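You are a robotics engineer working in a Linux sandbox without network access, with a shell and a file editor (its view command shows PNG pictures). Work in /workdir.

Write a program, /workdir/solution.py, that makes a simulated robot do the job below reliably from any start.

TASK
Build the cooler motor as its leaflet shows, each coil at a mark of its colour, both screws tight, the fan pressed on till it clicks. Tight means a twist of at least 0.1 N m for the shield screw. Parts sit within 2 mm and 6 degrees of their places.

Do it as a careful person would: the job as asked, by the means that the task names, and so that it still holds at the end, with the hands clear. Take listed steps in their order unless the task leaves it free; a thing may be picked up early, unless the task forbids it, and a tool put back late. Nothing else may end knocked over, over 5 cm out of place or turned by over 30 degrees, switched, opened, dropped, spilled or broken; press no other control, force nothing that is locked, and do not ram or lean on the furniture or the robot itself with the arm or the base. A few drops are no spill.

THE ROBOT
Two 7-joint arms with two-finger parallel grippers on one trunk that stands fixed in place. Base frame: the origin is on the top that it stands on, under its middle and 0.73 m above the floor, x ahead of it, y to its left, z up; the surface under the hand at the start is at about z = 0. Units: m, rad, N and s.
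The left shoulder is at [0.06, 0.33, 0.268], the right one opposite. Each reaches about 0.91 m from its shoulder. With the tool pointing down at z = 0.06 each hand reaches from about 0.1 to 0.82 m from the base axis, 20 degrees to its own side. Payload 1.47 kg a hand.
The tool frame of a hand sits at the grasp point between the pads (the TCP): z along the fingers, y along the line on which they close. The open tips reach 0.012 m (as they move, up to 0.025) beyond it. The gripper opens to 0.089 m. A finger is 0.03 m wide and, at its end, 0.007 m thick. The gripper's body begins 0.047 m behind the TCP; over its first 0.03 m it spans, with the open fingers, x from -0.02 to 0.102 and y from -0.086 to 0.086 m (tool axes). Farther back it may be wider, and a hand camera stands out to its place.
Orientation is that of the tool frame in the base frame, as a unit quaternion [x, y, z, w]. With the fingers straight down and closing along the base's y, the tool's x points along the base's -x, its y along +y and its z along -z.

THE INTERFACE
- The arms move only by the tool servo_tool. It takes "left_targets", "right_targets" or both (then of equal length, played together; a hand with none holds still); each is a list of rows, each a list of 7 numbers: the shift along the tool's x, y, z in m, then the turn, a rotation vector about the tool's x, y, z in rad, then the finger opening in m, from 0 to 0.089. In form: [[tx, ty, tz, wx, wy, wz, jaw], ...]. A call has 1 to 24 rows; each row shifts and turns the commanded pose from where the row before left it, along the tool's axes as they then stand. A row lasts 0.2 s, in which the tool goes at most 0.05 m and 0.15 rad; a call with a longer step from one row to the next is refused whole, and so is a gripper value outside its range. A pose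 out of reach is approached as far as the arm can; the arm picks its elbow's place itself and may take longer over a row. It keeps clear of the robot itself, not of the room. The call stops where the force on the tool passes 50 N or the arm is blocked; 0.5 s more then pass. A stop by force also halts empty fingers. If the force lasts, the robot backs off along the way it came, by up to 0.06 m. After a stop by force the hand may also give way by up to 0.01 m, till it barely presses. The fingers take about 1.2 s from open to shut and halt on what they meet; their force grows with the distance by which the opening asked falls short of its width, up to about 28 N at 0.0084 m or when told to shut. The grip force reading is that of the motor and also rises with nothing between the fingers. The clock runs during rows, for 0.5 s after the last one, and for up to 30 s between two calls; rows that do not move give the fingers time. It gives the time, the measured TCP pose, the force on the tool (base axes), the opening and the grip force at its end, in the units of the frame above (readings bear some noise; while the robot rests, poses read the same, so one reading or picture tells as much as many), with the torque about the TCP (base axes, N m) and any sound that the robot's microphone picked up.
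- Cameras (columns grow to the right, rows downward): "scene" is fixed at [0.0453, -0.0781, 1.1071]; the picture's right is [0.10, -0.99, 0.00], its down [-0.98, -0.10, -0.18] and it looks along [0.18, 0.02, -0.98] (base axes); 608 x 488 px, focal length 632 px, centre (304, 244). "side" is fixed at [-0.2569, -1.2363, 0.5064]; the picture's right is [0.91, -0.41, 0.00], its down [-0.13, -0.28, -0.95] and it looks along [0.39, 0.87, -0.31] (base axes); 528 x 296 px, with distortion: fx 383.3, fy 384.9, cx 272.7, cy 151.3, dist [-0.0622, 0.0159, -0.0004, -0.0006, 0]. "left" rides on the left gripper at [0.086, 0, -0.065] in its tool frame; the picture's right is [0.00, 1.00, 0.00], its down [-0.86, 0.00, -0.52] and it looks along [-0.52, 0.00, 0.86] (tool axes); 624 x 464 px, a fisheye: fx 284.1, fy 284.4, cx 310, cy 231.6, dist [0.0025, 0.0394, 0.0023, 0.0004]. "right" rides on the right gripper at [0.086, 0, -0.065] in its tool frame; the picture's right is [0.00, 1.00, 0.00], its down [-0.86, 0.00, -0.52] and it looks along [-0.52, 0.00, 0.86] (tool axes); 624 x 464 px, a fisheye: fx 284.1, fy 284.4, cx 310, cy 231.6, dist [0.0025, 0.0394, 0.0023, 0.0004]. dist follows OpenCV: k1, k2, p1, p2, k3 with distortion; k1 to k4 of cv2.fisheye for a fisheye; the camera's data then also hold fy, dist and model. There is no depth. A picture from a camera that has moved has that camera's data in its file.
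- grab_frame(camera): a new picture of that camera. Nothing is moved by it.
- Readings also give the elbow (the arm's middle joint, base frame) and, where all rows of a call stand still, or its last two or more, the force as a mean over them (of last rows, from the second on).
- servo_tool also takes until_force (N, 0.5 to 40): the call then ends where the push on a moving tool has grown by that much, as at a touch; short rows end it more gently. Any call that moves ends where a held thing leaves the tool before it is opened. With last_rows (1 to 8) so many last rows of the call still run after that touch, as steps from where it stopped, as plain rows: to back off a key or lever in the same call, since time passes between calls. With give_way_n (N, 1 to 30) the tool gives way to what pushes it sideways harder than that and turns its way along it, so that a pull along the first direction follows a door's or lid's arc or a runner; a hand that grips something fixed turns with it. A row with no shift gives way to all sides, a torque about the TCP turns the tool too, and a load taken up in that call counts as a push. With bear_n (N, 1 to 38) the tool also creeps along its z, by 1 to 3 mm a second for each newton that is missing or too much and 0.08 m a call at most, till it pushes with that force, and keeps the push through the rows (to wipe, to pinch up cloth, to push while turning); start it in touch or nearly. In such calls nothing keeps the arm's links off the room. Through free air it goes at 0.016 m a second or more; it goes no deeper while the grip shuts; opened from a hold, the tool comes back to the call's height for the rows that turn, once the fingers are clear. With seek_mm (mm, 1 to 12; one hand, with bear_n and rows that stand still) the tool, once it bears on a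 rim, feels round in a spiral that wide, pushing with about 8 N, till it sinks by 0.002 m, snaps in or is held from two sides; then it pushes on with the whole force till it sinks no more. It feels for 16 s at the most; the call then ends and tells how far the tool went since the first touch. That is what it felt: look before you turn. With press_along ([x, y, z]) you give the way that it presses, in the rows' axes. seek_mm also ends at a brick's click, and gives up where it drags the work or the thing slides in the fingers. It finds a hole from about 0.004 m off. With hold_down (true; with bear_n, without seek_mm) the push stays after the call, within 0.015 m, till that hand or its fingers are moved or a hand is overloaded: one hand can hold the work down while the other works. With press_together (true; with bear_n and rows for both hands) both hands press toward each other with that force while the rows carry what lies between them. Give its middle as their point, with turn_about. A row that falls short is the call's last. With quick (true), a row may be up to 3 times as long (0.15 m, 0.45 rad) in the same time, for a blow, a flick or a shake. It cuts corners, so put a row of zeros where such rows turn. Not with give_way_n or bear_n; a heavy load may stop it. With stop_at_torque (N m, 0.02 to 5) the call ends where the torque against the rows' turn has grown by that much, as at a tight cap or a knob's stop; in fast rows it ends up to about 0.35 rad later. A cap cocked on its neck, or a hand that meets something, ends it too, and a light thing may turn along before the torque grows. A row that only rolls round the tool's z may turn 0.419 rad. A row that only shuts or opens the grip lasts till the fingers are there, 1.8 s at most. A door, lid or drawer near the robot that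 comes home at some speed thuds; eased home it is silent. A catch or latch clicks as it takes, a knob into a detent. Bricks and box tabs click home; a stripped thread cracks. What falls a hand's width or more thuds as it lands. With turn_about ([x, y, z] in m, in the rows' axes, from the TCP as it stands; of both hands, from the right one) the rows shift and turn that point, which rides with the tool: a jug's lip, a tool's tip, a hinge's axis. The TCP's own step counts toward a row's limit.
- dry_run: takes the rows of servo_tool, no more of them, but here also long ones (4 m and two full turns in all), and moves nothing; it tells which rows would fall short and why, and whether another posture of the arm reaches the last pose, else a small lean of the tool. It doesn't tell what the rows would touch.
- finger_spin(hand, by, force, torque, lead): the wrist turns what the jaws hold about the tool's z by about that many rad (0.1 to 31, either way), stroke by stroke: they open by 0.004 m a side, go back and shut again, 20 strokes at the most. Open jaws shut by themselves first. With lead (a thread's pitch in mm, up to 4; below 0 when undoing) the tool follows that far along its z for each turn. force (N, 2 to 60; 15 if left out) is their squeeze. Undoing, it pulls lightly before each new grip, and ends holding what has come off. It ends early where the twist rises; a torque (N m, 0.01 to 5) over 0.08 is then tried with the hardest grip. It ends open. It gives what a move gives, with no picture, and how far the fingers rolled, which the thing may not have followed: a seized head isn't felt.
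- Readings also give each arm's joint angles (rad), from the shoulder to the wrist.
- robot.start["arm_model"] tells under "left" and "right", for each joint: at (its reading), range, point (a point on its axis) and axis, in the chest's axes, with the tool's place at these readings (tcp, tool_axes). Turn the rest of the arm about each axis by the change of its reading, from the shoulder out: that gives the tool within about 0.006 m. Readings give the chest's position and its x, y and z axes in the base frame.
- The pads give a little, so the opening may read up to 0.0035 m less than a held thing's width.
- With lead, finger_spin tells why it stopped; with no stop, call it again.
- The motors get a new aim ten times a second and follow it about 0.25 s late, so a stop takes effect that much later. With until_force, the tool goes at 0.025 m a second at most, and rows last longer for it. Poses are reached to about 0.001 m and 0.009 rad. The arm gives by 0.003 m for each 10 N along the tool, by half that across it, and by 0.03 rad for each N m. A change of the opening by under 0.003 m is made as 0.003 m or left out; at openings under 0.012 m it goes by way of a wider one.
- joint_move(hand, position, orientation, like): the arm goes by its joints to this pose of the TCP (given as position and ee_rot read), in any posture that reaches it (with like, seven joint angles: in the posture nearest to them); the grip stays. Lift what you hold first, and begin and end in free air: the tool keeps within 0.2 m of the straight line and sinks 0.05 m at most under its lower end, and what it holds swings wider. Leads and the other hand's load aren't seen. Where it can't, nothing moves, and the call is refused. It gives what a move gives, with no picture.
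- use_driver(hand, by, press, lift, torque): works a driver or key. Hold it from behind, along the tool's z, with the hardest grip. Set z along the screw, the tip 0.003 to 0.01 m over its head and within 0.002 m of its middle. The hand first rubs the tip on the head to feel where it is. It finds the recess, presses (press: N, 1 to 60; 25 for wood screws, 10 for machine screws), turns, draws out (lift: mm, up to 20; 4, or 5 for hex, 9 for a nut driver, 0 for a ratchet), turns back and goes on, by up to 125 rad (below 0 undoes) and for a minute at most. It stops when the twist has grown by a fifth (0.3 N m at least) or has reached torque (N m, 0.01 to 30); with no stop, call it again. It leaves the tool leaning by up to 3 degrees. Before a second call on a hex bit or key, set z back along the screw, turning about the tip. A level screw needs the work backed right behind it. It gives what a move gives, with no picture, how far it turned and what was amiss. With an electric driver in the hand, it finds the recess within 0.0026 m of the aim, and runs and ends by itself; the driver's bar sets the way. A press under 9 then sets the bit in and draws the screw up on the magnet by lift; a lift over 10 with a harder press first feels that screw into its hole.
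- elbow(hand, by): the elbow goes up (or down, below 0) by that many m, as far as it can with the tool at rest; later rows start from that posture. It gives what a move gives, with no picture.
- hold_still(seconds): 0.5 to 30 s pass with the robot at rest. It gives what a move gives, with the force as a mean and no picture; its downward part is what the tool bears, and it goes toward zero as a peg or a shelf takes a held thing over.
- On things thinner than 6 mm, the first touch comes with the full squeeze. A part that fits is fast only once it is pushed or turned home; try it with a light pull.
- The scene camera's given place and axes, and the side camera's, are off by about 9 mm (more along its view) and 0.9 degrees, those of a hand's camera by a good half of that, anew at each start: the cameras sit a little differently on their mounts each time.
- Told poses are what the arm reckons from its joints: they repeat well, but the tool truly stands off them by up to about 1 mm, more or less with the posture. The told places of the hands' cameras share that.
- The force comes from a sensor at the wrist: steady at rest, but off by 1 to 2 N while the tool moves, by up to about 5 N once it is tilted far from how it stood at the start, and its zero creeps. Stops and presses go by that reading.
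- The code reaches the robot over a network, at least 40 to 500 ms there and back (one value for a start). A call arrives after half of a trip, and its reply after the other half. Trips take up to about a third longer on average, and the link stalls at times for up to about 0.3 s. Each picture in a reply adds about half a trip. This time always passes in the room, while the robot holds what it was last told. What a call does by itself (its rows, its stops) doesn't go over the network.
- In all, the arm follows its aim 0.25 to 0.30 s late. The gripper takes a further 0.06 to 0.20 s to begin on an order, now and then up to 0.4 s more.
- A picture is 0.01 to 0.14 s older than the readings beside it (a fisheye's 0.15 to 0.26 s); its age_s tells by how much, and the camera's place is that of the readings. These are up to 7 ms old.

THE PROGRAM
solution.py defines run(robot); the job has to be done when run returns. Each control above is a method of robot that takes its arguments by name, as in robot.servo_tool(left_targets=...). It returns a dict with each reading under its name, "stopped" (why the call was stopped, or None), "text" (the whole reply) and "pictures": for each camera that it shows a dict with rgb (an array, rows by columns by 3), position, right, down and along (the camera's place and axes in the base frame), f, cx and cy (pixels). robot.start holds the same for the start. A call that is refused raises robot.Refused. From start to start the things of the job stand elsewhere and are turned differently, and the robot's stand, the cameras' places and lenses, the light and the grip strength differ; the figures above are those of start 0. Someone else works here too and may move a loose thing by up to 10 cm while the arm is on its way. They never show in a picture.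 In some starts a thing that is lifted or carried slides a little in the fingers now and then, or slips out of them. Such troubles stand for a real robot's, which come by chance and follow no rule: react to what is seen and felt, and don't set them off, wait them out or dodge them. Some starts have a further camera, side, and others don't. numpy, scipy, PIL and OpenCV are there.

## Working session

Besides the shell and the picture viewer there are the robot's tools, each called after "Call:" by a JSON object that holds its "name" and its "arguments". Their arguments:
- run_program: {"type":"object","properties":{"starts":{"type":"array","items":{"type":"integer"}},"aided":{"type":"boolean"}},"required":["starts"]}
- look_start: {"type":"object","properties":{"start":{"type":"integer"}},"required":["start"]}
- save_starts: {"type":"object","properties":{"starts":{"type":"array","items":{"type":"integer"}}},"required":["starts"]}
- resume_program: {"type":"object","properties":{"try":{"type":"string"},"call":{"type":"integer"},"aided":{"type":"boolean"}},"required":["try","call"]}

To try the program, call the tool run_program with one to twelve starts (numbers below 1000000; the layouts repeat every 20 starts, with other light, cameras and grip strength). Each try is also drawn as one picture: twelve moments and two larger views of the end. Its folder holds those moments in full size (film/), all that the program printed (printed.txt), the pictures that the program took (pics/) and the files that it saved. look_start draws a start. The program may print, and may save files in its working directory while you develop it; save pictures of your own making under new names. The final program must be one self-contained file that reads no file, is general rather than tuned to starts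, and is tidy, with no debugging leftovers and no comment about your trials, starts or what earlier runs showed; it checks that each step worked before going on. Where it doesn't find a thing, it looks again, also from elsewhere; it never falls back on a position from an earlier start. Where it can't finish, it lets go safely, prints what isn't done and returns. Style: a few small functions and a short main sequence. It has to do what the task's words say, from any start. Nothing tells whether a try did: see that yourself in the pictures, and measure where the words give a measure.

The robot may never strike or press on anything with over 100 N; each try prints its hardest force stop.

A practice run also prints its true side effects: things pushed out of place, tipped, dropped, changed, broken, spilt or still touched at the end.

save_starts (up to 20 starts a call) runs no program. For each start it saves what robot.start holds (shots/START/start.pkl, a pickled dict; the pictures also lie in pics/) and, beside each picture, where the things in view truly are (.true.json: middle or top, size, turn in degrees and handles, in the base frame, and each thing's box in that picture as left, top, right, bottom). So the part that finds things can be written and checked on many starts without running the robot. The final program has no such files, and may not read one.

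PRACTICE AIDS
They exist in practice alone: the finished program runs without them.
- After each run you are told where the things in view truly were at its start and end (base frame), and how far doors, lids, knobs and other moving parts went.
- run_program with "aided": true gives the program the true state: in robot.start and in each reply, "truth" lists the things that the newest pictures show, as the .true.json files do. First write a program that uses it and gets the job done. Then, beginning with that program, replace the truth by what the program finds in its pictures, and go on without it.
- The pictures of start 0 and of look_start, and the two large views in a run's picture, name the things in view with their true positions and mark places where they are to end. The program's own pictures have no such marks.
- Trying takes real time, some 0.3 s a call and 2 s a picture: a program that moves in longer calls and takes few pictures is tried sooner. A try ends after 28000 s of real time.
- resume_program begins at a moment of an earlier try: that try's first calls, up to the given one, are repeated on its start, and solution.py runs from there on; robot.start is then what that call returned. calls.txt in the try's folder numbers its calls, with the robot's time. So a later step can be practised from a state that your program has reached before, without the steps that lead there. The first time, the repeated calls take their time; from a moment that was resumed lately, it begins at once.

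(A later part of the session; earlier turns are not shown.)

```bash
cd /workdir && cat src/d_arm.py src/e_bench.py
```

```text
# ---------------------------------------------------------------- the arms

OPEN, SPARE, LONGEST_STRETCH = 0.089, 0.007, 0.635
HOPS = [turn("z", angle)[:2, 0] * radius for radius, step in ((0, 360), (0.0012, 60), (0.0023, 36)) for angle in turns(step)]


class Trouble(Exception):
    """A step did not go as planned and has to be tried anew."""


SETBACKS = Trouble, ArithmeticError, LookupError, ValueError  # a poor picture may leave nothing to reckon with


@dataclass(eq=False)
class Hold:
    tool: np.ndarray  # in the thing's frame
    width: float
    cost: float
    opening: float  # on the way to the thing


def tool_down(place, camera_heading, pitch=0.0):
    """Fingers down, the camera on the side of that heading; pitch swings the fingers toward the camera's side."""
    return shift(*place) @ turn("z", camera_heading) @ turn("x", 180) @ turn("y", pitch)


class Arm:
    """One arm: `tool` is where it stands, `aim` where it was told to, `grasp` the held thing's pose in the tool."""

    def __init__(self, robot, side):
        self.robot, self.side = robot, side
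        model, chest = robot.start["arm_model"][side], np.array(robot.start["chest position"])
        self.zero, self.limits = np.array(model["at"]), np.array(model["range"])
        self.axes, self.pivots = unit(np.array(model["axis"])), np.array(model["point"]) + chest
        self.zero_tool = pose(Rotation.from_matrix(np.array(model["tool_axes"]).T).as_matrix(), model["tcp"] + chest)
        self.base = self.pivots[0] * (1, 1, 0)
        self.offset, self.mounts, self.held, self.grasp = np.zeros(6), [], None, None
        self.parked = self.clicked = self.halted = False
        self.read(robot.start)
        self.aim, self.jaw = self.tool, OPEN

    def read(self, reply):
        self.tool = pose(Rotation.from_quat(reply[f"{self.side}_ee_rot"]).as_matrix(), reply[f"{self.side}_position"])
        self.gap, self.angles = reply[f"{self.side}_finger_gap"], np.array(reply[f"{self.side}_joint angles"])
        self.push = reply[f"{self.side}_ft_force"][2]
        self.clicked |= bool(re.search("heard:.*(snap|click)", reply["text"]))
        if self.held:
            self.held.at = self.tool @ self.grasp
            if self.gap < 0.003 or "left the tool" in (reply["stopped"] or ""):
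                lost, self.held, self.aim = self.held, None, self.tool
                lost.score = 0.0
                raise Trouble(f"the {lost.kind.name} slipped out")
        return reply

    def view(self, picture, links):
        """The view for a picture just taken; the camera's told place is steadier than the tool's."""
        self.mounts.append(inverse(self.tool) @ told_pose(picture))
        mount = np.mean(self.mounts, axis=0)
        self.mount = pose(Rotation.from_matrix(mount[:3, :3]).as_matrix(), mount[:3, 3])
        return View(picture, told_pose(picture) @ inverse(self.mount), self.gap, self.offset, links)

    def unmasked(self, view):
        """The same view with the held thing left in it."""
        return View(view.picture, view.tool, self.gap, self.offset)

    def outline(self):
        """Points of the gripper and its load, in the tool frame."""
        hand = gripper_skin(round(max(self.gap, self.jaw) / MM))
        return np.r_[hand, carried(self.grasp, self.held.kind.corners)] if self.held else hand

    def links(self, with_hand):
        pivots = self.chain(self.angles[None])[1][0]
        hand = [tube(pivots[4], self.tool[:3, 3], 110)] if with_hand else []
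        return [tube(pivots[1], pivots[3], 65), tube(pivots[3], pivots[4], 65)] + hand

    def chain(self, angles):
        """For rows of joint angles: the tool poses, a point on each joint's axis, and these axes."""
        at, pivots, axes = np.tile(np.eye(4), (len(angles), 1, 1)), [], []
        for pivot, axis, change in zip(self.pivots, self.axes, (angles - self.zero).T):
            pivots.append(at[:, :3, :3] @ pivot + at[:, :3, 3])
            axes.append(at[:, :3, :3] @ axis)
            joint = np.tile(np.eye(4), (len(angles), 1, 1))
            joint[:, :3, :3] = Rotation.from_rotvec(change[:, None] * axis).as_matrix()
            joint[:, :3, 3] = pivot - joint[:, :3, :3] @ pivot
            at = at @ joint
        return at @ self.zero_tool, np.stack(pivots, 1), np.stack(axes, 1)

    def postures(self, tools):
        """Joint angles for each tool pose, and how awkward they are (infinite where out of reach)."""
        tools = np.array(tools)
        wrists = tools[:, :3, 3] - 0.25 * tools[:, :3, 2] - self.base
        angles = np.tile([0, 0.2, 0, 1.4, 0, 1.2, 0], (len(tools), 1))
        angles[:, 0] = np.arctan2(wrists[:, 1], wrists[:, 0]) * self.axes[0, 2]
        at, _, axes = self.chain(angles)
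        angles[:, 6] = np.arctan2((np.cross(at[:, :3, 0], tools[:, :3, 0]) * axes[:, 6]).sum(1),
                                  (at[:, :3, 0] * tools[:, :3, 0]).sum(1))
        ease, bounded = np.array([1, 1, 0.15, 1, 1, 1, 1]), [1, 3, 5]
        for _ in range(25):
            at, pivots, axes = self.chain(angles)
            turning = Rotation.from_matrix(tools[:, :3, :3] @ at[:, :3, :3].transpose(0, 2, 1)).as_rotvec()
            error = np.c_[tools[:, :3, 3] - at[:, :3, 3], 0.3 * turning]
            rates = np.concatenate([np.cross(axes, at[:, None, :3, 3] - pivots), 0.3 * axes], 2) * ease[:, None]
            step = (rates @ np.linalg.solve(rates.transpose(0, 2, 1) @ rates + 1e-4 * np.eye(6), error[..., None]))[..., 0]
            angles += ease * step / np.maximum(1, 2 * np.abs(step).max(1, keepdims=True))
            angles[:, bounded] = np.clip(angles[:, bounded], *(self.limits[bounded] + (0.08, -0.08)).T)
        angles = (angles + np.pi) % (2 * np.pi) - np.pi
        spare = np.minimum(angles - self.limits[:, 0], self.limits[:, 1] - angles)
        stretch = np.linalg.norm(pivots[:, 4] - pivots[:, 1], axis=1)
        cost = (np.abs(angles[:, 2]) + 0.3 * np.abs(angles[:, 4]) + 3 * np.maximum(0.4 - spare, 0).sum(1)
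                + 30 * np.maximum(stretch - 0.6, 0) + 0.05 * np.abs(angles[:, 6]))
        reached = (np.linalg.norm(error, axis=1) < 0.001) & (spare.min(1) > 0.07) & (stretch < LONGEST_STRETCH)
        return angles, np.where(reached, cost, np.inf)

    def own_leeway(self, tools, gap):
        """For each pose: how far the fingers keep outside of what the robot forbids round this arm's column."""
        tips = [(0, y, finger_reach(gap) - 0.007) for y in both(gap / 2 + 0.002)]
        knuckles = [(0, y, -0.029) for y in both(gap / 4 + 0.056)]
        return np.min([level_distance(tools, points, self.base + (x, 0, 0)) - radius
                       for points, radius in ((tips, 0.086), (knuckles, 0.066)) for x in (0.017, 0, -0.026)], axis=0)

    def short_of(self, tool):
        return length(step_between(self.tool, tool) * (1, 1, 1, 0.1, 0.1, 0.1))

    def jump(self, tool, angles):
        """Goes there by the joints; False if the robot finds no way."""
        try:
            reply = self.read(self.robot.joint_move(
                hand=self.side, position=tool[:3, 3].tolist(), like=np.clip(angles, *self.limits.T).tolist(),
                orientation=Rotation.from_matrix(tool[:3, :3]).as_quat().tolist()))
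        except self.robot.Refused:
            return False
        arrived = self.short_of(tool) < 0.004
        self.aim, self.parked = tool if arrived else self.tool, False
        if "force" in (reply["stopped"] or ""):
            raise Trouble(f"the {self.side} arm met something")
        return arrived

    def rows(self, rows, **options):
        targets = [[*map(float, row), float(self.jaw)] for row in rows]
        try:
            return self.read(self.robot.servo_tool(**{f"{self.side}_targets": targets}, **options))
        except self.robot.Refused as refusal:
            raise Trouble(f"a move of the {self.side} arm was refused ({refusal})") from refusal

    def feel(self, tool, force=3, pace=0.0012):
        """Goes there in a straight line at `pace` m a row till it meets that force; gives the way left."""
        whole = step_between(self.aim, tool)
        count = int(max(length(whole[:3]) / pace, length(whole[3:]) / 0.14)) + 1
        way = [nudged(self.aim, whole * index / count) for index in range(count + 1)]
        for first in range(0, count, 24):
            part = way[first:first + 25]
            stopped = self.rows([step_between(np.eye(4), inverse(a) @ b) for a, b in zip(part, part[1:])],
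                                **{"until_force": force} if force else {})["stopped"]
            self.aim, self.parked = part[-1], False
            if stopped:
                along = unit(whole[:3] + 1e-9)
                on_line = shift(*along * (along @ (self.tool - self.aim)[:3, 3])) @ self.aim
                self.aim = on_line if "row's line" in stopped else self.tool
                break
        self.halted = bool(stopped)
        if not stopped and self.short_of(self.aim) > 0.002:
            self.aim = self.tool
        return self.short_of(tool)

    def slide(self, tool, force=None):
        """Goes there in a straight line that should be free."""
        if self.feel(tool, force, pace=0.025) > 0.004 and (self.halted or self.feel(tool, force, pace=0.025) > 0.004):
            raise Trouble(f"the {self.side} hand was held up")

    def hop_down(self, enough, force=3):
        """Touches down here and round about, without dragging anything along, till the tool gets lower than
        `enough`; True if it did, else it ends where it got lowest."""
        def touch(aside):
            self.feel(shift(*aside, self.tool[2, 3] + 0.003 - start[2, 3]) @ start, force=None, pace=0.004)
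            self.feel(shift(z=enough - 0.003 - self.aim[2, 3]) @ self.aim, force)
            note("hop", (aside * 1e3).round(1), round((self.tool[2, 3] - enough) * 1e3, 1))
            return self.tool[2, 3]

        start, heights = self.aim, []
        for aside in HOPS:
            heights.append(touch(aside))
            if heights[-1] < enough:
                return True
        return touch(HOPS[np.argmin(heights)]) < enough

    def rise(self, height):
        self.feel(shift(z=height) @ self.aim, force=None, pace=0.02)

    def grip(self, opening):
        if opening != self.jaw:
            self.jaw = min(opening, OPEN)
            self.rows([np.zeros(6)])

    def hold(self):
        return Hold(inverse(self.grasp), self.gap, 0, self.gap + SPARE + 0.001)

    def release(self):
        self.held = None
        self.grip(self.hold().opening)

    def wiggle(self, force, reach_mm):
        """Presses down with that force while feeling round in a spiral."""
        self.rows([np.zeros(6)] * 8, bear_n=force, press_along=(-self.tool[2, :3]).tolist(), seek_mm=reach_mm)
        self.aim = self.tool


# ---------------------------------------------------------------- what is known of the bench

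KINDS = (HOUSING, SHIELD, BLOCK, DRIVER, FAN, RED_COIL, YELLOW_COIL, ROTOR, RAIL, BEARING, WASHER, SPACER,
         SLINGER, SCREW)
SURE = 0.25  # the likeness from which a thing counts as seen
DEBUG = False


def best_views(views, place, radius, count):
    """The views that show most of what lies round a place, from nearest by."""
    def poorness(view):
        shown = view.shows(place + level_shifts(0.6 * radius, 3)).mean()
        return (length(view.eye - place) ** 2 + 4 * radius ** 2) / (view.eye[2] * shown ** 2 + 1e-9)
    return [view for view in sorted(views, key=poorness)[:count] if poorness(view) < 100]


def square(place, reach):
    return [(middle - reach, middle + reach) for middle in place[:2]]


class Bench:
    """The arms and the things seen so far. A thing with a score of 0 has gone from its place."""

    def __init__(self, robot):
        self.robot, self.arms = robot, [Arm(robot, side) for side in ("left", "right")]
        self.stands = [Thing(POST, np.eye(4), 1)] + [Thing(COLUMN, shift(*arm.base), 1) for arm in self.arms]
        self.things, self.mistakes, self.area = [], [], ((-0.02, 0.72), (-0.6, 0.3))
        self.wall = 0.68  # how far ahead the hands may go
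        self.marks = {}  # for each kind of coil, the angles of its marks on the housing
        self.home = None  # where the driver lay when it was first taken
        self.unchecked = None  # the arm, the part and the hold of a part that was let go over its seat

    def other(self, arm):
        return self.arms[1 - self.arms.index(arm)]

    def look(self, arm):
        picture = self.robot.grab_frame(camera=arm.side)["pictures"][arm.side]
        load = [solid.placed(arm.held.at) for solid in arm.held.kind.solids] if arm.held else []
        return arm.view(picture, load + arm.links(False) + self.other(arm).links(True))

    def of(self, kind):
        return [thing for thing in self.things if thing.kind is kind]

    def near(self, place, reach, but=None):
        return [thing for thing in self.stands + self.things
                if thing is not but and thing.score and length(thing.place[:2] - place[:2]) < thing.kind.radius + reach]

    def room(self, tool, points, but=None):
        """How far these points of the tool keep off all things."""
        points = carried(tool, points)
        return min([0.03, self.wall - points[:, 0].max()]
                   + [clearance(thing.kind.solids, thing.at, points) for thing in self.near(tool[:3, 3], 0.25, but)])

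    def floors(self, kind, place):
        """The heights on which a thing of that kind could rest about there."""
        supports = [thing for thing in self.near(place, 0.01) if thing.fitted or thing.kind in (RAIL, BLOCK)]
        if kind.radius > 0.03 or not supports:
            return {0.0, PEG_HEIGHT} if kind in (WASHER, BEARING) and not self.of(RAIL) else {0.0}
        rays = unit(level_shifts(0.005, 3) - (0, 0, 1))
        depths = [cast(thing.kind.solids, thing.at, place * (1, 1, 0) + (0, 0, 1), rays)[0] for thing in supports]
        return set(np.maximum(1 - np.min(depths, axis=0), 0).round(3).tolist())

    def locate(self, kind, views, place, reach, but=None):
        """The likeliest thing of that kind near a place, if any. Colours tell where it is, edges how it lies."""
        views = best_views(views, place, kind.radius, 3)
        hiding, guesses, found = self.near(place, 0.08, but), [], []
        floors = self.floors(kind, place) if views else ()
        if kind is SCREW:
            screws = [screw_near(views, place, floor, max(reach, 0.01), hiding) for floor in floors]
            return max(screws, key=lambda screw: screw.score, default=None)
        for floor, stance in product(floors, range(len(kind.stances))):
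            poses = best_poses(kind, kind.poses(place, floor, stance), views[:2], reach, hiding)
            unlike = [at for at in poses if length(step_between(poses[0], at)[3:]) > 0.7]
            guesses += [(likeness(kind, at, views[:2], hiding), at) for at in [poses[0], *unlike[:1]]]
        guesses.sort(key=lambda guess: -guess[0])
        for score, at in guesses[:4]:
            if score > max(0.3 * SURE, guesses[0][0] - (0.1 if kind is ROTOR else 0.25)):
                tilt = 0.2 if kind is ROTOR and at[2, 2] < 0.99 else 0.01  # it may lean on something
                for _ in range(3 if kind in (DRIVER, RAIL) else 1 + (kind is ROTOR)):
                    at, explained = refine(kind, at, views[:2], (4, 4, 0.01, tilt, tilt, 10), hiding)
                thing = Thing(kind, at, likeness(kind, at, views, hiding))
                found.append((max(explained, 1) * (thing.score + 0.2), thing))
                if DEBUG: print("      ", kind.name, at[:3, 3].round(3), round(heading(at[:3, 0])), at[2].round(1)[:3], round(score, 2), round(thing.score, 2), round(explained))
        return max(found, key=lambda pair: pair[0], default=(0, None))[1]

    def taken(self, found):
        """Whether a known thing is where this one seems to be."""
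        return any(clearance(thing.kind.solids, thing.at, found.place[None]) < 0
                   or clearance(thing.kind.solids, thing.at, carried(found.at, found.kind.corners)) < -0.3 * found.kind.radius
                   or (thing.kind.key == found.kind.key and apart(thing.at, found.at) < 0.8 * found.kind.radius)
                   for thing in self.near(found.place, 0.05))

    def merit(self, thing):
        """A find's score, which counts less in an unusual stance, and for a screw right beside other things:
        their edges look like one."""
        unusual = abs(thing.at[2, 2] - thing.kind.stances[0][0][2, 2]) > 0.5
        crowded = thing.kind is SCREW and max(1 - self.room(thing.at, np.zeros((1, 3)), thing) / 0.015, 0)
        return thing.score / (1 + unusual + 2 * crowded)

    def search(self, kinds, views, area, on_top=False):
        """Adds what the views show of the things that are not yet known; with `on_top`, also on other things.
        A thing that has toppled may hide its telltale colour, so any unexplained spot is tried in the end."""
        for kind, colour in [(kind, kind.key) for kind in kinds] + [(kind, "other") for kind in kinds if kind.radius < 0.06]:
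            missing = kind.count - len(self.of(kind))
            if not missing:
                continue
            hiding = [thing for thing in self.near(np.zeros(3), np.inf)
                      if not (thing.kind is RAIL and kind in (WASHER, BEARING))
                      and not (on_top and thing.kind in (RAIL, BLOCK, HOUSING, SHIELD) and colour != "other")]
            places, found = hints(kind, colour, views, area, hiding), []
            for place in places[:missing + 9]:
                if sum(self.merit(thing) > 1.8 * SURE for thing in found) < missing:
                    thing = self.locate(kind, views, place, 0.075 if kind is DRIVER else 0.5 * kind.radius)
                    if thing and not self.taken(thing) and all(apart(thing.at, other.at) > 0.003 for other in found):
                        thing.score *= 0.7 ** sum(old.kind is kind and apart(old.at, thing.at) < 0.01 for old in self.mistakes)
                        found.append(thing)
            note(kind.name, colour, len(places), [(*t.place[:2].round(3).tolist(), round(t.score, 2)) for t in found])
            for thing in sorted(found, key=self.merit, reverse=True):
                inside = all(low < value < high for value, (low, high) in zip(thing.place, area))
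                if inside and thing.score > SURE and len(self.of(kind)) < kind.count and not self.taken(thing):
                    self.things.append(thing)

    def place_leaflet(self, views):
        self.search([LEAFLET], views, ((0.3, 0.85), self.area[1]))
        for leaflet in self.of(LEAFLET):
            leaflet.at = leaflet_pose(leaflet.at, views)
            self.wall = leaflet.place[0] + 0.1  # it stands with its back to the wall

    def track(self, thing, views, freedom):
        """The pose in these views of the motor's leading part, or None where the newest does not show it about there."""
        kind, hiding = self.seen_as(thing, 0.12)
        turned = best_poses(kind, [thing.at @ turn("z", angle) for angle in range(-15, 16, 3)], views, 0.005, hiding)[0]
        starts = [thing.at, turned] if length(step_between(thing.at, turned) * (8, 8, 0, 0, 0, 1)) > 0.03 else [thing.at]
        at = best_fit(kind, starts, views, freedom, hiding)
        voted = best_poses(kind, [at], views[-1:], 0.015, hiding)[0]
        scores = [likeness(kind, guess, views[-1:], hiding) for guess in (at, voted)]
        note("track", kind.name, np.round(scores, 2), (step_between(thing.at, at) * (1e3, 1e3, 1e3, 57, 57, 57)).round(1),
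             round(apart(at, voted) * 1e3, 1), len(starts))
        return at if scores[0] > 0.4 * SURE and (apart(at, voted) < 0.004 or scores[0] > 0.85 * scores[1]) else None

    def seen_as(self, lead, reach):
        """The shape that the motor shows with this leading part, and the things round it that may hide some of it."""
        hiding = self.near(lead.place, reach, lead)
        if lead.kind is HOUSING:
            return HOUSING, hiding
        return CLOSED, [thing for thing in hiding if not (thing.fitted and thing.kind in (HOUSING, SCREW))]

    def hidden(self, thing, view):
        """Whether other things hide much of this one in that view."""
        rays = carried(thing.at, thing.kind.corners) - view.eye
        return np.mean(np.any([cast(other.kind.solids, other.at, view.eye, unit(rays))[0] < np.linalg.norm(rays, axis=1) - 0.005
                               for other in self.near(thing.place, 0.08, thing)], axis=0)) > 0.5

    def confirm(self, thing, views):
        """Measures a loose thing afresh from near by."""
        found = self.locate(thing.kind, views, thing.place, 0.012, thing)
        hiding = self.near(thing.place, 0.08, thing)
        least = -found.score if found and thing.kind is SCREW else 0.4 * SURE  # a screw mirrors the colours round it
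        if not found or found.score < 0.8 * SURE or likeness(thing.kind, found.at, views[-1:], hiding) < least:
            self.lose(thing)
            raise Trouble(f"the {thing.kind.name} is not where it was")
        at = thing.kind.nearest_twin(found.at, thing.at)
        step, thing.at, thing.score = step_between(thing.at, at), at, found.score
        note("confirm", thing.kind.name, round(found.score, 2), (step * (1e3, 1e3, 1e3, 57, 57, 57)).round(1))
        if length(step[3:]) > 0.4:
            raise Trouble(f"the {thing.kind.name} lies otherwise than it seemed")

    def lose(self, thing):
        thing.score, thing.fitted = 0.0, False
        self.mistakes.append(Thing(thing.kind, thing.at))

    def part(self, kind):
        return next((thing for thing in self.of(kind) if thing.fitted), None)

    @property
    def lead(self):
        """The part by which the motor is best seen."""
        return self.part(SHIELD) or self.part(HOUSING)

    @property
    def motor(self):
        """The motor's pose on the bench's top."""
        return shift(z=-self.lead.place[2]) @ self.lead.at

    def move_motor(self, change):
        for thing in self.things:
            if thing.fitted:
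                thing.at = change @ thing.at

    def track_motor(self, views):
        """Follows the motor, which stands loose."""
        lead = self.lead
        at = self.track(lead, views, (2, 2, 1 if len(views) > 1 else 0.1, 0.01, 0.01, 3))
        moved = at is None
        if moved:
            at = self.whereabouts(lead, views[-1:])
        self.move_motor(shift(z=lead.place[2] - at[2, 3]) @ at @ inverse(lead.at))
        if moved:
            raise Trouble("the motor is not where it was")

    def whereabouts(self, lead, views):
        """The pose of the motor's leading part after the motor has been moved."""
        kind, hiding = self.seen_as(lead, 0.25)
        hiding = [thing for thing in hiding if not thing.fitted]
        at = best_poses(kind, [lead.at @ turn("z", angle) for angle in range(-90, 90, 6)], views, 0.11, hiding)[0]
        at = refine(kind, at, views, (4, 4, 0.1, 0.01, 0.01, 8), hiding)[0]
        return at if likeness(kind, at, views, hiding) > 0.5 * SURE else lead.at


def note(*words):
    print("   ", *words)
```

```bash
cd /workdir && cat src/f_moves.py | sed -n 1,289p
```

```text
# ---------------------------------------------------------------- getting about

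SAFE_HEIGHT, FOREARM = 0.12, 0.055


def raised(tool, outline, height=SAFE_HEIGHT):
    """The pose, lifted till the outline is that high."""
    return shift(z=max(height - (outline @ tool[2, :3]).min() - tool[2, 3], 0)) @ tool


def forearm_room(bench, arm, postures):
    """How far the forearm's middle keeps off the tall things in these postures, up to what it needs."""
    pivots = arm.chain(np.array(postures))[1]
    line = np.linspace(pivots[:, 3], pivots[:, 4], 10).reshape(-1, 3)
    return min(clearance(thing.kind.solids, thing.at, line, FOREARM) for thing in bench.of(LEAFLET) + bench.stands[:1])


def leeway(bench, arm, tools, gap):
    """For each pose: how far it keeps outside of what the robot forbids round the columns of its arms."""
    body = [(0, 0, 0), (0.07, 0, -0.08), (0, 0, -0.25)]
    return np.minimum(arm.own_leeway(tools, gap), level_distance(tools, body, bench.other(arm).base) - 0.215)


def best_tool(bench, arm, tools, gap, load=(), but=None, extra=0.0, margin=0.0003):
    """(cost, index) of the handiest of these poses that the arm reaches from above, its fingers `gap` apart,
    carrying the points `load`, and with that margin between the hand and all things."""
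    tools, hand = np.array(tools), gripper_skin(round(gap / MM))
    outline, spare = np.array([*hand, *load]), leeway(bench, arm, tools, gap)
    lowest = (hand @ tools[:, 2, :3].T).min(0) + tools[:, 2, 3]
    usable = np.flatnonzero((tools[:, 2, 2] < -0.5) & (np.abs(tools[:, 2, 1]) < 0.24) & (lowest > -0.003) & (spare > 0))
    best = np.inf, None
    if not len(usable):
        return best
    angles, costs = arm.postures([*tools[usable], *(raised(tool, outline) for tool in tools[usable])])
    low, high = np.split(angles, 2)
    tight = 300 * np.maximum(0.008 - spare, 0) + 1000 * np.maximum(-0.0012 - lowest, 0)
    costs = costs.reshape(2, -1).sum(0) + (extra + 10 * np.abs(tools[:, 2, 1]) + tight)[usable]
    costs[np.abs(low - high).max(1) > 1.5] = np.inf
    for row in np.argsort(costs):
        if costs[row] >= best[0]:
            break
        room = bench.room(tools[usable[row]], hand, but)
        if room > margin and forearm_room(bench, arm, [low[row], high[row]]) >= FOREARM:
            best = min(best, (costs[row] + 0.004 / (room + 0.001), usable[row]))
    return best


def way_is_free(bench, arm, stops):
    """Whether the arm keeps clear of all things, or as clear as at its ends, as the joints go evenly through these postures."""
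    outline, ends = arm.outline()[::3], np.array(stops)[[0, -1]]
    margin = min(0.012, *(bench.room(tool, outline, arm.held) - 0.002 for tool in arm.chain(ends)[0]))
    postures = np.concatenate([np.linspace(a, b, 14)[1:-1] for a, b in zip(stops, stops[1:])])
    return forearm_room(bench, arm, postures) > forearm_room(bench, arm, ends) - 0.005 and all(
        carried(tool, outline)[:, 2].min() > 0.05 and bench.room(tool, outline, arm.held) > margin
        for tool in arm.chain(postures)[0])


def lift(arm, height=SAFE_HEIGHT):
    """Raises the hand; close to its own column, which bulges, it first draws back from that."""
    top, short = raised(arm.aim, arm.outline(), height)[2, 3], 0.005 - arm.own_leeway(arm.aim[None], arm.gap)[0]
    if top > arm.aim[2, 3] + 0.003:
        if short > 0:
            arm.feel(shift(*unit((arm.aim[:3, 3] - arm.base)[:2]) * (short + 0.01), 0.7 * (short + 0.01)) @ arm.aim, None, 0.02)
        arm.rise(max(top - arm.aim[2, 3], 0))


def leap(bench, arm, tool):
    """Takes the hand to a pose by the joints, if need be by way of a higher one; False if there is no such way."""
    for share, height in ((None, 0), (1, 0.17), (0.85, 0.22), (0.7, 0.3), (1.2, 0.3)):
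        tools = [tool]
        if share:
            middle = arm.chain((arm.angles + arm.postures(tools)[0]) / 2)[0][0]
            middle[:2, 3] = arm.base[:2] + share * (middle[:2, 3] - arm.base[:2])
            tools.insert(0, raised(middle, arm.outline(), height))
        angles, costs = arm.postures(tools)
        if np.isfinite(costs).all() and way_is_free(bench, arm, [arm.angles, *angles]) and all(map(arm.jump, tools, angles)):
            return True
    return False


def line_is_free(bench, arm, start, end):
    """Whether the tool can go evenly from the one pose to the other."""
    tools = np.array([nudged(start, step_between(start, end) * share) for share in np.linspace(0, 1, 5)])
    angles, costs = arm.postures(tools)
    return (np.isfinite(costs).all() and np.abs(np.diff(angles, axis=0)).max() < 1 and way_is_free(bench, arm, angles)
            and leeway(bench, arm, tools[1:], arm.gap).min() > 0)


def gate(bench, arm, tool):
    """A roomier pose from which a straight way leads to this one, or else the pose itself."""
    ways = (np.array([x, y * arm.base[1], 0.25]) - tool[:3, 3]
            for x, y in ((0.32, 0.6), (0.36, 1), (0.3, 0), (0.2, 1.7), (0, 1.7)))
    gates = (shift(*way * 0.18 / max(length(way), 0.18)) @ tool for way in ways)
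    return next((gate for gate in gates if line_is_free(bench, arm, tool, gate)), tool)


def swing(bench, arm, tool):
    """Lifts the hand and takes it to a pose in free air. Out of a tight spot, and into one, it goes in a straight line."""
    lift(arm)
    for height in (SAFE_HEIGHT, 0.25, None):
        if leap(bench, arm, tool):
            return
        if line_is_free(bench, arm, arm.aim, tool) or leap(bench, arm, gate(bench, arm, tool)):
            return arm.slide(tool)
        if height:
            lift(arm, height)
            arm.feel(gate(bench, arm, arm.aim), force=None, pace=0.025)
    raise Trouble(f"the {arm.side} arm finds no way")


def park(bench, arm):
    """Takes the hand high up and out to its own side."""
    if not arm.parked:
        y = min(1.7 * arm.base[1], bench.area[1][1] + 0.05)
        swing(bench, arm, tool_down((0.32 if abs(y) < 0.5 else 0.24, y, 0.42), np.sign(y) * 30))
        arm.parked = True


def travel(bench, arm, tool):
    park(bench, bench.other(arm))
    swing(bench, arm, tool)


def look_over(bench, arm, tool, place):
    """Takes the hand above a pose, its camera as nearly over the place as still shows it; gives the view."""
    def shown(tool):
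        camera = tool @ arm.mount
        rays = unit(place + level_shifts(0.005, 2) - camera[:3, 3])
        faces = cast(gripper(round(arm.gap / MM))[:-1], tool, camera[:3, 3], rays)[1]
        return (rays @ camera[:3, 2]).mean() > 0.84 and faces.max() < 0

    outline = arm.outline()
    high = raised(tool, outline, max(SAFE_HEIGHT, place[2] + 0.05))
    aside = (place - (high @ arm.mount)[:3, 3]) * (1, 1, 0)
    tools = np.array([shift(*aside * share) @ high @ shift(y=side)
                      for side in (0, -0.02, 0.02) for share in (1, 0.7, 0.4, 0.2, 0)])
    (angles, costs), (plain, cost) = arm.postures(tools), arm.postures([high])
    good = (costs < cost + 0.5) & (np.abs(angles - plain).max(1) < 1) & (leeway(bench, arm, tools, arm.gap) > 0.004)
    travel(bench, arm, next((tool for tool, posture in zip(tools[good], angles[good]) if shown(tool) and bench.room(
        tool, outline, arm.held) > 0.015 and forearm_room(bench, arm, [posture]) >= FOREARM), high))
    return bench.look(arm)


def come_down(arm, tool):
    """Goes level to above the pose and warily down to it."""
    arm.slide(shift(z=max(arm.aim[2, 3] - tool[2, 3], 0)) @ tool)
    arm.slide(tool, force=5)


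def viewpoints(arm, place, distance, pitches):
    """Tool poses from which the camera looks at the place."""
    ahead = carried(arm.mount, (0, 0, distance))
    tools = [tool_down((0, 0, 0), angle, pitch) for pitch in pitches for angle in turns(30)]
    return [shift(*(place - carried(tool, ahead))) @ tool for tool in tools]


def look_at(bench, places, distance):
    """Views of these places, each by the arm that gets there best."""
    hand, rounds, views = gripper_skin(round(OPEN / MM)), [], []
    for x, y in dict.fromkeys(tuple(np.clip(place[:2], *np.transpose(bench.area))) for place in places):
        place, options = np.array([x, y, 0]), []
        for arm in bench.arms:
            if not arm.held:
                tools = [raised(tool, hand) for tool in viewpoints(arm, place, distance, (22, 5, 40))]
                cost, index = best_tool(bench, arm, tools, OPEN, extra=np.repeat((0, 1, 1), 12), margin=0.025)
                options.append((cost + 0.3 * arm.parked + length(place - arm.base), arm, tools[index or 0]))
        rounds.append(min(options, key=lambda option: option[0]))
    for cost, arm, tool in sorted(rounds, key=lambda option: (option[1].parked, option[1].side)):
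        if np.isfinite(cost):
            arm.grip(OPEN)
            try:
                travel(bench, arm, tool)
            except Trouble:
                continue
            views.append(bench.look(arm))
    return views


def grid(area, spacing):
    """Places that cover the area, row after row."""
    xs, ys = (low + (high - low) * (np.arange(count) + 0.5) / count
              for low, high in area for count in [round((high - low) / spacing)])
    return [np.array([x, y, 0.0]) for row, y in enumerate(ys) for x in xs[::-1 if row % 2 else 1]]


def calibrate(bench, arm):
    """Finds how the hand's camera truly sits, from the housing's marks seen from several sides."""
    housing, hand = bench.part(HOUSING), arm.outline()
    marks = [(turn("z", angle) @ shift(MARK_RADIUS, 0, 0.0212))[:3, 3] for angle in turns(45)]
    tools = [tool @ shift(y=aside) for distance in (0.2, 0.27) for aside in (0, 0.04, -0.04)
             for tool in viewpoints(arm, housing.place, distance, (0, 20, 35))]
    angles, costs = arm.postures(tools)
    usable = [index for index in np.flatnonzero((costs < costs.min() + 1.5) & (leeway(bench, arm, np.array(tools), OPEN) > 0))
              if carried(tools[index], hand)[:, 2].min() > 0.11 and bench.room(tools[index], hand[::4]) > 0.025]
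    traits = np.array([[*carried(inverse(tools[index]), housing.place) / 0.1, *tools[index][:2, 1]] for index in usable])
    chosen = [0]
    for _ in range(5):
        chosen.append(np.linalg.norm(traits[:, None] - traits[chosen], axis=2).min(1).argmax())
    views, seen = [], []
    for index in sorted((usable[number] for number in chosen), key=lambda index: angles[index, 6]):
        travel(bench, arm, tools[index])
        view = bench.look(arm)
        at = best_poses(HOUSING, [housing.at @ turn("z", angle) for angle in range(-12, 13, 4)], [view], 0.03)[0]
        for _ in range(2):
            at = refine(HOUSING, at, [view], (8, 8, 10, 1, 1, 4))[0]
        views.append(view)
        seen.append(view.project(carried(at, marks)))

    def errors(guess):
        arm.offset[:] = guess[:6]
        at = nudged(housing.at, np.r_[guess[6:8], 0, 0, 0, guess[8]])
        return np.r_[np.ravel([view.project(carried(at, marks)) for view in views]) - np.ravel(seen), 30 * guess[:6]]

    fit = least_squares(errors, np.zeros(9), loss="soft_l1", f_scale=0.5, x_scale=0.01)
    misfit = np.median(np.abs(errors(fit.x)))
    note("calibrated", arm.side, fit.x.round(4), round(misfit, 2), np.abs(errors(fit.x)[:-6]).reshape(len(views), -1).mean(1).round(2))
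    housing.at = nudged(housing.at, np.r_[fit.x[6:8], 0, 0, 0, fit.x[8]])
    if misfit > 1:
        raise Trouble(f"the {arm.side} camera's pictures disagree")
    return views


def persist(action, bench, *arguments, tries=3):
    """Repeats an action that runs into trouble, each time from a safe height."""
    for left in reversed(range(tries)):
        try:
            for arm in bench.arms:
                lift(arm)
            return action(bench, *arguments)
        except SETBACKS as trouble:
            print(f"{trouble}; trying again" if left else trouble)
            if not left:
                raise


def read_marks(bench, views):
    """Notes which four of the housing's marks are yellow and which red."""
    def redness(angle):
        mark = (bench.motor @ turn("z", angle) @ shift(MARK_RADIUS, 0, MARK_HEIGHT))[None, None, :3, 3]
        return sum((view.votes("red", view.pixels(mark)) - view.votes("yellow", view.pixels(mark))).sum() for view in views)

    angles = sorted(turns(45), key=redness)
    bench.marks = {YELLOW_COIL: sorted(angles[:4]), RED_COIL: sorted(angles[4:])}


def survey(bench):
    """Finds the housing, measures the cameras on it and looks over the bench around it."""
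    bench.things.clear()
    views = [bench.look(arm) for arm in bench.arms]
    bench.place_leaflet(views)
    bench.search([HOUSING], views, bench.area)
    if not bench.of(HOUSING):
        views = look_at(bench, grid(((0.2, 0.5), bench.area[1]), 0.3), 0.35)
        bench.place_leaflet(views)
        bench.search([HOUSING], views, bench.area)
    if not bench.of(HOUSING):
        raise Trouble("the housing is not to be seen")
    housing = bench.of(HOUSING)[0]
    housing.fitted = True
    bench.area = (-0.02, housing.place[0] + 0.3), (housing.place[1] - 0.56, housing.place[1] + 0.56)
    close = [view for arm in bench.arms for view in persist(calibrate, bench, arm)]
    read_marks(bench, close)
    bench.place_leaflet(views + close)
    views = close + look_at(bench, grid(bench.area, 0.23), 0.28)
    bench.place_leaflet(views)
    bench.search(KINDS, views, bench.area)


def find(bench, kind):
    """The loose things of a kind. Looks for what has gone from its place, in ever wider rounds."""
    for gone in [thing for thing in bench.things if not thing.score]:
        bench.things.remove(gone)
        known, middle = len(bench.things), gone.place * (1, 1, 0)
        for reach, spacing in ((0.1, 0.1), (0.22, 0.15)):
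            if len(bench.things) == known:
                views = look_at(bench, grid(square(middle, reach), spacing), 0.24)
                bench.search([gone.kind], views, square(middle, reach + 0.08), on_top=True)
        for thing in bench.things[known:]:
            thing.tried = gone.tried
    for spacing, distance in ((0.23, 0.3), (0.16, 0.22)):
        if all(thing.fitted for thing in bench.of(kind)):
            bench.search(KINDS, look_at(bench, grid(bench.area, spacing), distance), bench.area, on_top=spacing < 0.2)
    loose = [thing for thing in bench.of(kind) if not thing.fitted]
    if not loose:
        bench.mistakes.clear()
        raise Trouble(f"no {kind.name} is to be seen")
    return loose
```

```bash
cd /workdir && ls runs | tail -14; for s in 104 107 115; do echo == $s; cat runs/041_start$s/printed.txt | cut -c1-150 | head -50; done; sed -n 1,6p runs/041_start104/calls.txt | cut -c1-250; ls runs/041_start104/pics | sed -n 120,135p
```

```text
040_start4
040_start7
041_start100
041_start101
041_start104
041_start107
041_start108
041_start110
041_start111
041_start113
041_start115
041_start116
041_start118
041_start119
== 104
the right camera's pictures disagree; trying again
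the bearing slipped out; trying again
the bearing would not go in; trying again
the bearing slipped out; trying again
the bearing does not sit right (8.0 mm high); trying again
the bearing does not sit right (8.1 mm high); trying again
the bearing would not go in; trying again
the bearing would not go in; trying again
the bearing would not go in; trying again
the bearing slipped out; trying again
the bearing would not go in; trying again
the bearing would not go in; trying again
the bearing has to be taken another way; trying again
the bearing has to be taken another way; trying again
the bearing is not where it was; trying again
the bearing would not go in; trying again
the bearing would not go in
Not done: bearing, red coil, red coil, red coil, red coil, yellow coil, yellow coil, yellow coil, yellow coil, rotor, spacer, bearing, shield, screw, 
== 107
the bearing slipped out; trying again
the yellow coil is not where it was; trying again
the fingers did not close on the screw as they should; trying again
the right hand was held up; trying again
the right hand was held up; trying again
the right hand was held up; trying again
the screw is not tight yet; trying again
the screw is not tight yet; trying again
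the screw is not tight yet; trying again
the left hand was held up; trying again
the screw is not tight yet; trying again
the driver's tip did not meet the bench; trying again
the driver's tip did not meet the bench; trying again
the driver's tip did not meet the bench; trying again
the driver's tip did not meet the bench; trying again
the driver's tip did not meet the bench; trying again
the driver's tip did not meet the bench; trying again
the driver's tip did not meet the bench
the right hand was held up; trying again
the right hand was held up; trying again
the right hand was held up; trying again
the fingers did not close on the driver as they should; trying again
the fingers did not close on the driver as they should; trying again
the fingers did not close on the driver as they should; trying again
the fingers did not close on the driver as they should; trying again
the fingers did not close on the driver as they should
the fingers did not close on the driver as they should
there is no spot for the driver; trying again
there is no spot for the driver; trying again
there is no spot for the driver
Not done: tightening the screws, slinger, fan
== 115
the red coil slipped out; trying again
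the red coil slipped out; trying again
the bearing slipped out; trying again
the screw does not sit right (-3.2 mm high); trying again
the screw is not where it was; trying again
the fingers did not close on the screw as they should; trying again
the fingers did not close on the screw as they should; trying again
the screw lies otherwise than it seemed; trying again
the fingers did not close on the screw as they should; trying again
the screw is not where it was; trying again
there is no room for the fingers at the driver; trying again
the screw lies otherwise than it seemed; trying again
the screw is not where it was; trying again
the screw lies otherwise than it seemed; trying again
the fingers did not close on the screw as they should; trying again
the screw is not where it was; trying again
the screw is not where it was; trying again
the screw lies otherwise than it seemed; trying again
the screw is not where it was; trying again
the fingers did not close on the screw as they should
Not done: screw, tightening the screws, slinger, fan
1 0.1 s grab_frame
2 0.4 s grab_frame
3 12.0 s joint_move
4 13.8 s joint_move
5 13.9 s grab_frame
6 17.9 s joint_move
187_right.png
193_right.json
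193_right.png
197_right.json
197_right.png
211_right.json
211_right.png
214_right.json
214_right.png
227_right.json
227_right.png
233_right.json
233_right.png
235_right.json
235_right.png
237_right.json
```

```bash
cd /workdir && sed -n 100,260p runs/041_start104/calls.txt | cut -c1-60 | paste - - - - | column -t | cut -c1-200; ls runs/041_start104/pics | grep png | sort -n | sed -n 40,75p | tr '\n' ' '; cat mont.py; ls runs/041_start104/film
```

```text
107_left.png 114_left.png 118_left.png 136_right.png 139_right.png 146_right.png 153_right.png 155_right.png 157_right.png 159_right.png 162_right.png 164_right.png 166_right.png 168_right.png 170_right.png 173_right.png 175_right.png 177_right.png 179_right.png 184_right.png 187_right.png 193_right.png 197_right.png 211_right.png 214_right.png 227_right.png 233_right.png 235_right.png 237_right.png 241_left.png 246_left.png 249_left.png 255_left.png 258_left.png 290_left.png 293_left.png import sys
from PIL import Image, ImageDraw
def mont(files,out,cols=3,scale=1.0,rot=False,crop=None):
    ims=[]
    for f in files:
        im=Image.open(f).convert('RGB') if isinstance(f,str) else Image.fromarray(f)
        if crop: im=im.crop(crop)
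        if rot: im=im.rotate(180)
        if scale!=1: im=im.resize((int(im.width*scale),int(im.height*scale)),Image.LANCZOS)
        if isinstance(f,str): ImageDraw.Draw(im).text((2,2),f.split('/')[-1],fill=(255,255,0))
        ims.append(im)
    w=max(i.width for i in ims); h=max(i.height for i in ims)
    rows=(len(ims)+cols-1)//cols
    W=Image.new('RGB',(w*min(cols,len(ims)),h*rows))
    for k,im in enumerate(ims): W.paste(im,((k%cols)*w,(k//cols)*h))
    W.save(out)
if __name__=='__main__':
    import argparse
    a=argparse.ArgumentParser(); a.add_argument('out'); a.add_argument('files',nargs='+'); a.add_argument('-c',type=int,default=3); a.add_argument('-s',type=float,default=1); a.add_argument('-r',action='store_true'); a.add_argument('--crop')
    a=a.parse_args(); mont(a.files,a.out,a.c,a.s,a.r,tuple(map(int,a.crop.split(','))) if a.crop else None)
00_0s.png
01_48s.png
02_88s.png
03_128s.png
04_220s.png
05_316s.png
06_410s.png
07_597s.png
08_834s.png
09_1064s.png
10_1245s.png
11_1463s.pngbash: column: command not found
```

```bash
cd /workdir && sed -n 100,345p runs/041_start104/calls.txt | awk '{printf "%s:%s:%s ", $1,$2,substr($4,1,5)} END{print ""}' | cut -c1-4200; P=runs/041_start104/pics; python mont.py v/a.jpg $P/107_left.png $P/114_left.png $P/118_left.png $P/136_right.png $P/139_right.png $P/146_right.png $P/211_right.png $P/214_right.png $P/227_right.png $P/241_left.png $P/249_left.png $P/258_left.png -c 4 -s 0.75 -r
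```

```text
100:249.1:servo 101:250.5:servo 102:253.9:servo 103:257.1:servo 104:258.3:servo 105:259.5:servo 106:264.6:servo 107:267.7:joint 108:269.9:joint 109:270.0:grab_ 110:271.3:servo 111:275.1:servo 112:275.1:grab_ 113:276.8:servo 114:278.8:servo 115:280.0:servo 116:281.8:servo 117:284.7:joint 118:284.8:grab_ 119:287.8:servo 120:289.2:servo 121:290.3:servo 122:293.6:servo 123:297.4:joint 124:297.5:grab_ 125:301.6:joint 126:301.7:grab_ 127:303.1:joint 128:303.2:grab_ 129:305.1:joint 130:305.2:grab_ 131:316.4:joint 132:316.6:grab_ 133:323.3:joint 134:323.4:grab_ 135:326.7:joint 136:326.8:grab_ 137:329.2:joint 138:329.3:grab_ 139:331.9:joint 140:332.0:grab_ 141:336.4:joint 142:336.5:grab_ 143:340.0:joint 144:340.0:grab_ 145:341.7:joint 146:341.8:grab_ 147:343.5:joint 148:343.5:grab_ 149:355.5:servo 150:356.4:servo 151:358.4:joint 152:358.4:grab_ 153:359.6:servo 154:363.3:servo 155:363.4:grab_ 156:365.1:servo 157:367.1:servo 158:368.5:servo 159:370.3:servo 160:373.2:joint 161:373.3:grab_ 162:375.5:servo 163:379.5:servo 164:379.6:grab_ 165:383.6:servo 166:384.5:servo 167:390.0:servo 168:391.7:servo 169:392.8:servo 170:410.1:servo 171:411.4:servo 172:428.6:servo 173:429.9:servo 174:431.7:servo 175:433.4:joint 176:433.5:grab_ 177:436.0:servo 178:439.3:servo 179:439.4:grab_ 180:443.1:servo 181:444.0:servo 182:449.4:servo 183:451.1:servo 184:452.1:servo 185:469.4:servo 186:470.7:servo 187:487.9:servo 188:489.3:servo 189:491.1:servo 190:492.8:joint 191:492.9:grab_ 192:494.5:servo 193:495.9:servo 194:498.5:servo 195:503.2:joint 196:503.3:grab_ 197:507.1:joint 198:507.2:grab_ 199:508.6:joint 200:508.7:grab_ 201:510.8:servo 202:514.1:joint 203:517.1:joint 204:517.2:grab_ 205:522.6:servo 206:523.5:servo 207:525.8:joint 208:525.9:grab_ 209:527.8:servo 210:532.1:servo 211:532.2:grab_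 212:533.8:servo 213:535.8:servo 214:537.2:servo 215:539.0:servo 216:541.1:joint 217:541.2:grab_ 218:544.5:servo 219:547.7:servo 220:547.8:grab_ 221:551.8:servo 222:552.7:servo 223:558.2:servo 224:559.8:servo 225:561.1:servo 226:578.5:servo 227:579.9:servo 228:597.1:servo 229:598.4:servo 230:599.6:servo 231:600.8:servo 232:601.6:servo 233:603.0:servo 234:606.4:servo 235:607.7:servo 236:609.6:servo 237:612.5:servo 238:629.7:servo 239:630.5:servo 240:631.6:servo 241:632.8:servo 242:634.2:servo 243:635.1:servo 244:636.5:servo 245:641.9:servo 246:643.1:servo 247:645.0:servo 248:646.9:joint 249:647.1:grab_ 250:651.4:servo 251:654.5:servo 252:654.6:grab_ 253:658.5:servo 254:659.4:servo 255:665.0:servo 256:666.7:servo 257:668.0:servo 258:685.2:servo 259:686.5:servo 260:687.8:servo 261:689.0:servo 262:689.8:servo 263:691.2:servo 264:694.2:servo 265:695.5:servo 266:697.6:servo 267:700.5:servo 268:717.7:servo 269:718.5:servo 270:719.8:servo 271:721.0:servo 272:722.5:servo 273:723.3:servo 274:724.7:servo 275:730.1:servo 276:731.4:servo 277:733.2:servo 278:735.1:joint 279:735.2:grab_ 280:739.9:servo 281:743.2:servo 282:743.2:grab_ 283:746.7:servo 284:747.6:servo 285:753.1:servo 286:754.6:servo 287:755.9:servo 288:773.1:servo 289:774.7:servo 290:792.1:servo 291:793.6:servo 292:795.4:servo 293:796.9:joint 294:797.0:grab_ 295:798.4:servo 296:801.6:servo 297:804.8:servo 298:806.0:servo 299:807.8:servo 300:811.9:servo 301:815.7:joint 302:815.8:grab_ 303:817.4:servo 304:821.7:servo 305:821.8:grab_ 306:823.6:servo 307:825.6:servo 308:826.8:servo 309:828.6:servo 310:830.9:joint 311:831.0:grab_ 312:834.1:servo 313:837.4:servo 314:837.5:grab_ 315:841.0:servo 316:842.0:servo 317:847.5:servo 318:849.1:servo 319:850.4:servo 320:867.6:servo 321:868.9:servo 322:886.1:servo 323:887.3:servo 324:889.1:servo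 325:891.1:joint 326:891.1:grab_ 327:894.2:servo 328:897.4:servo 329:897.5:grab_ 330:900.6:servo 331:901.6:servo 332:907.0:servo 333:908.7:servo 334:910.0:servo 335:927.2:servo 336:928.7:servo 337:946.0:servo 338:947.4:servo 339:949.2:servo 340:951.0:joint 341:951.1:grab_ 342:952.5:servo 343:955.7:servo 344:958.9:servo 345:960.4:servo 
```

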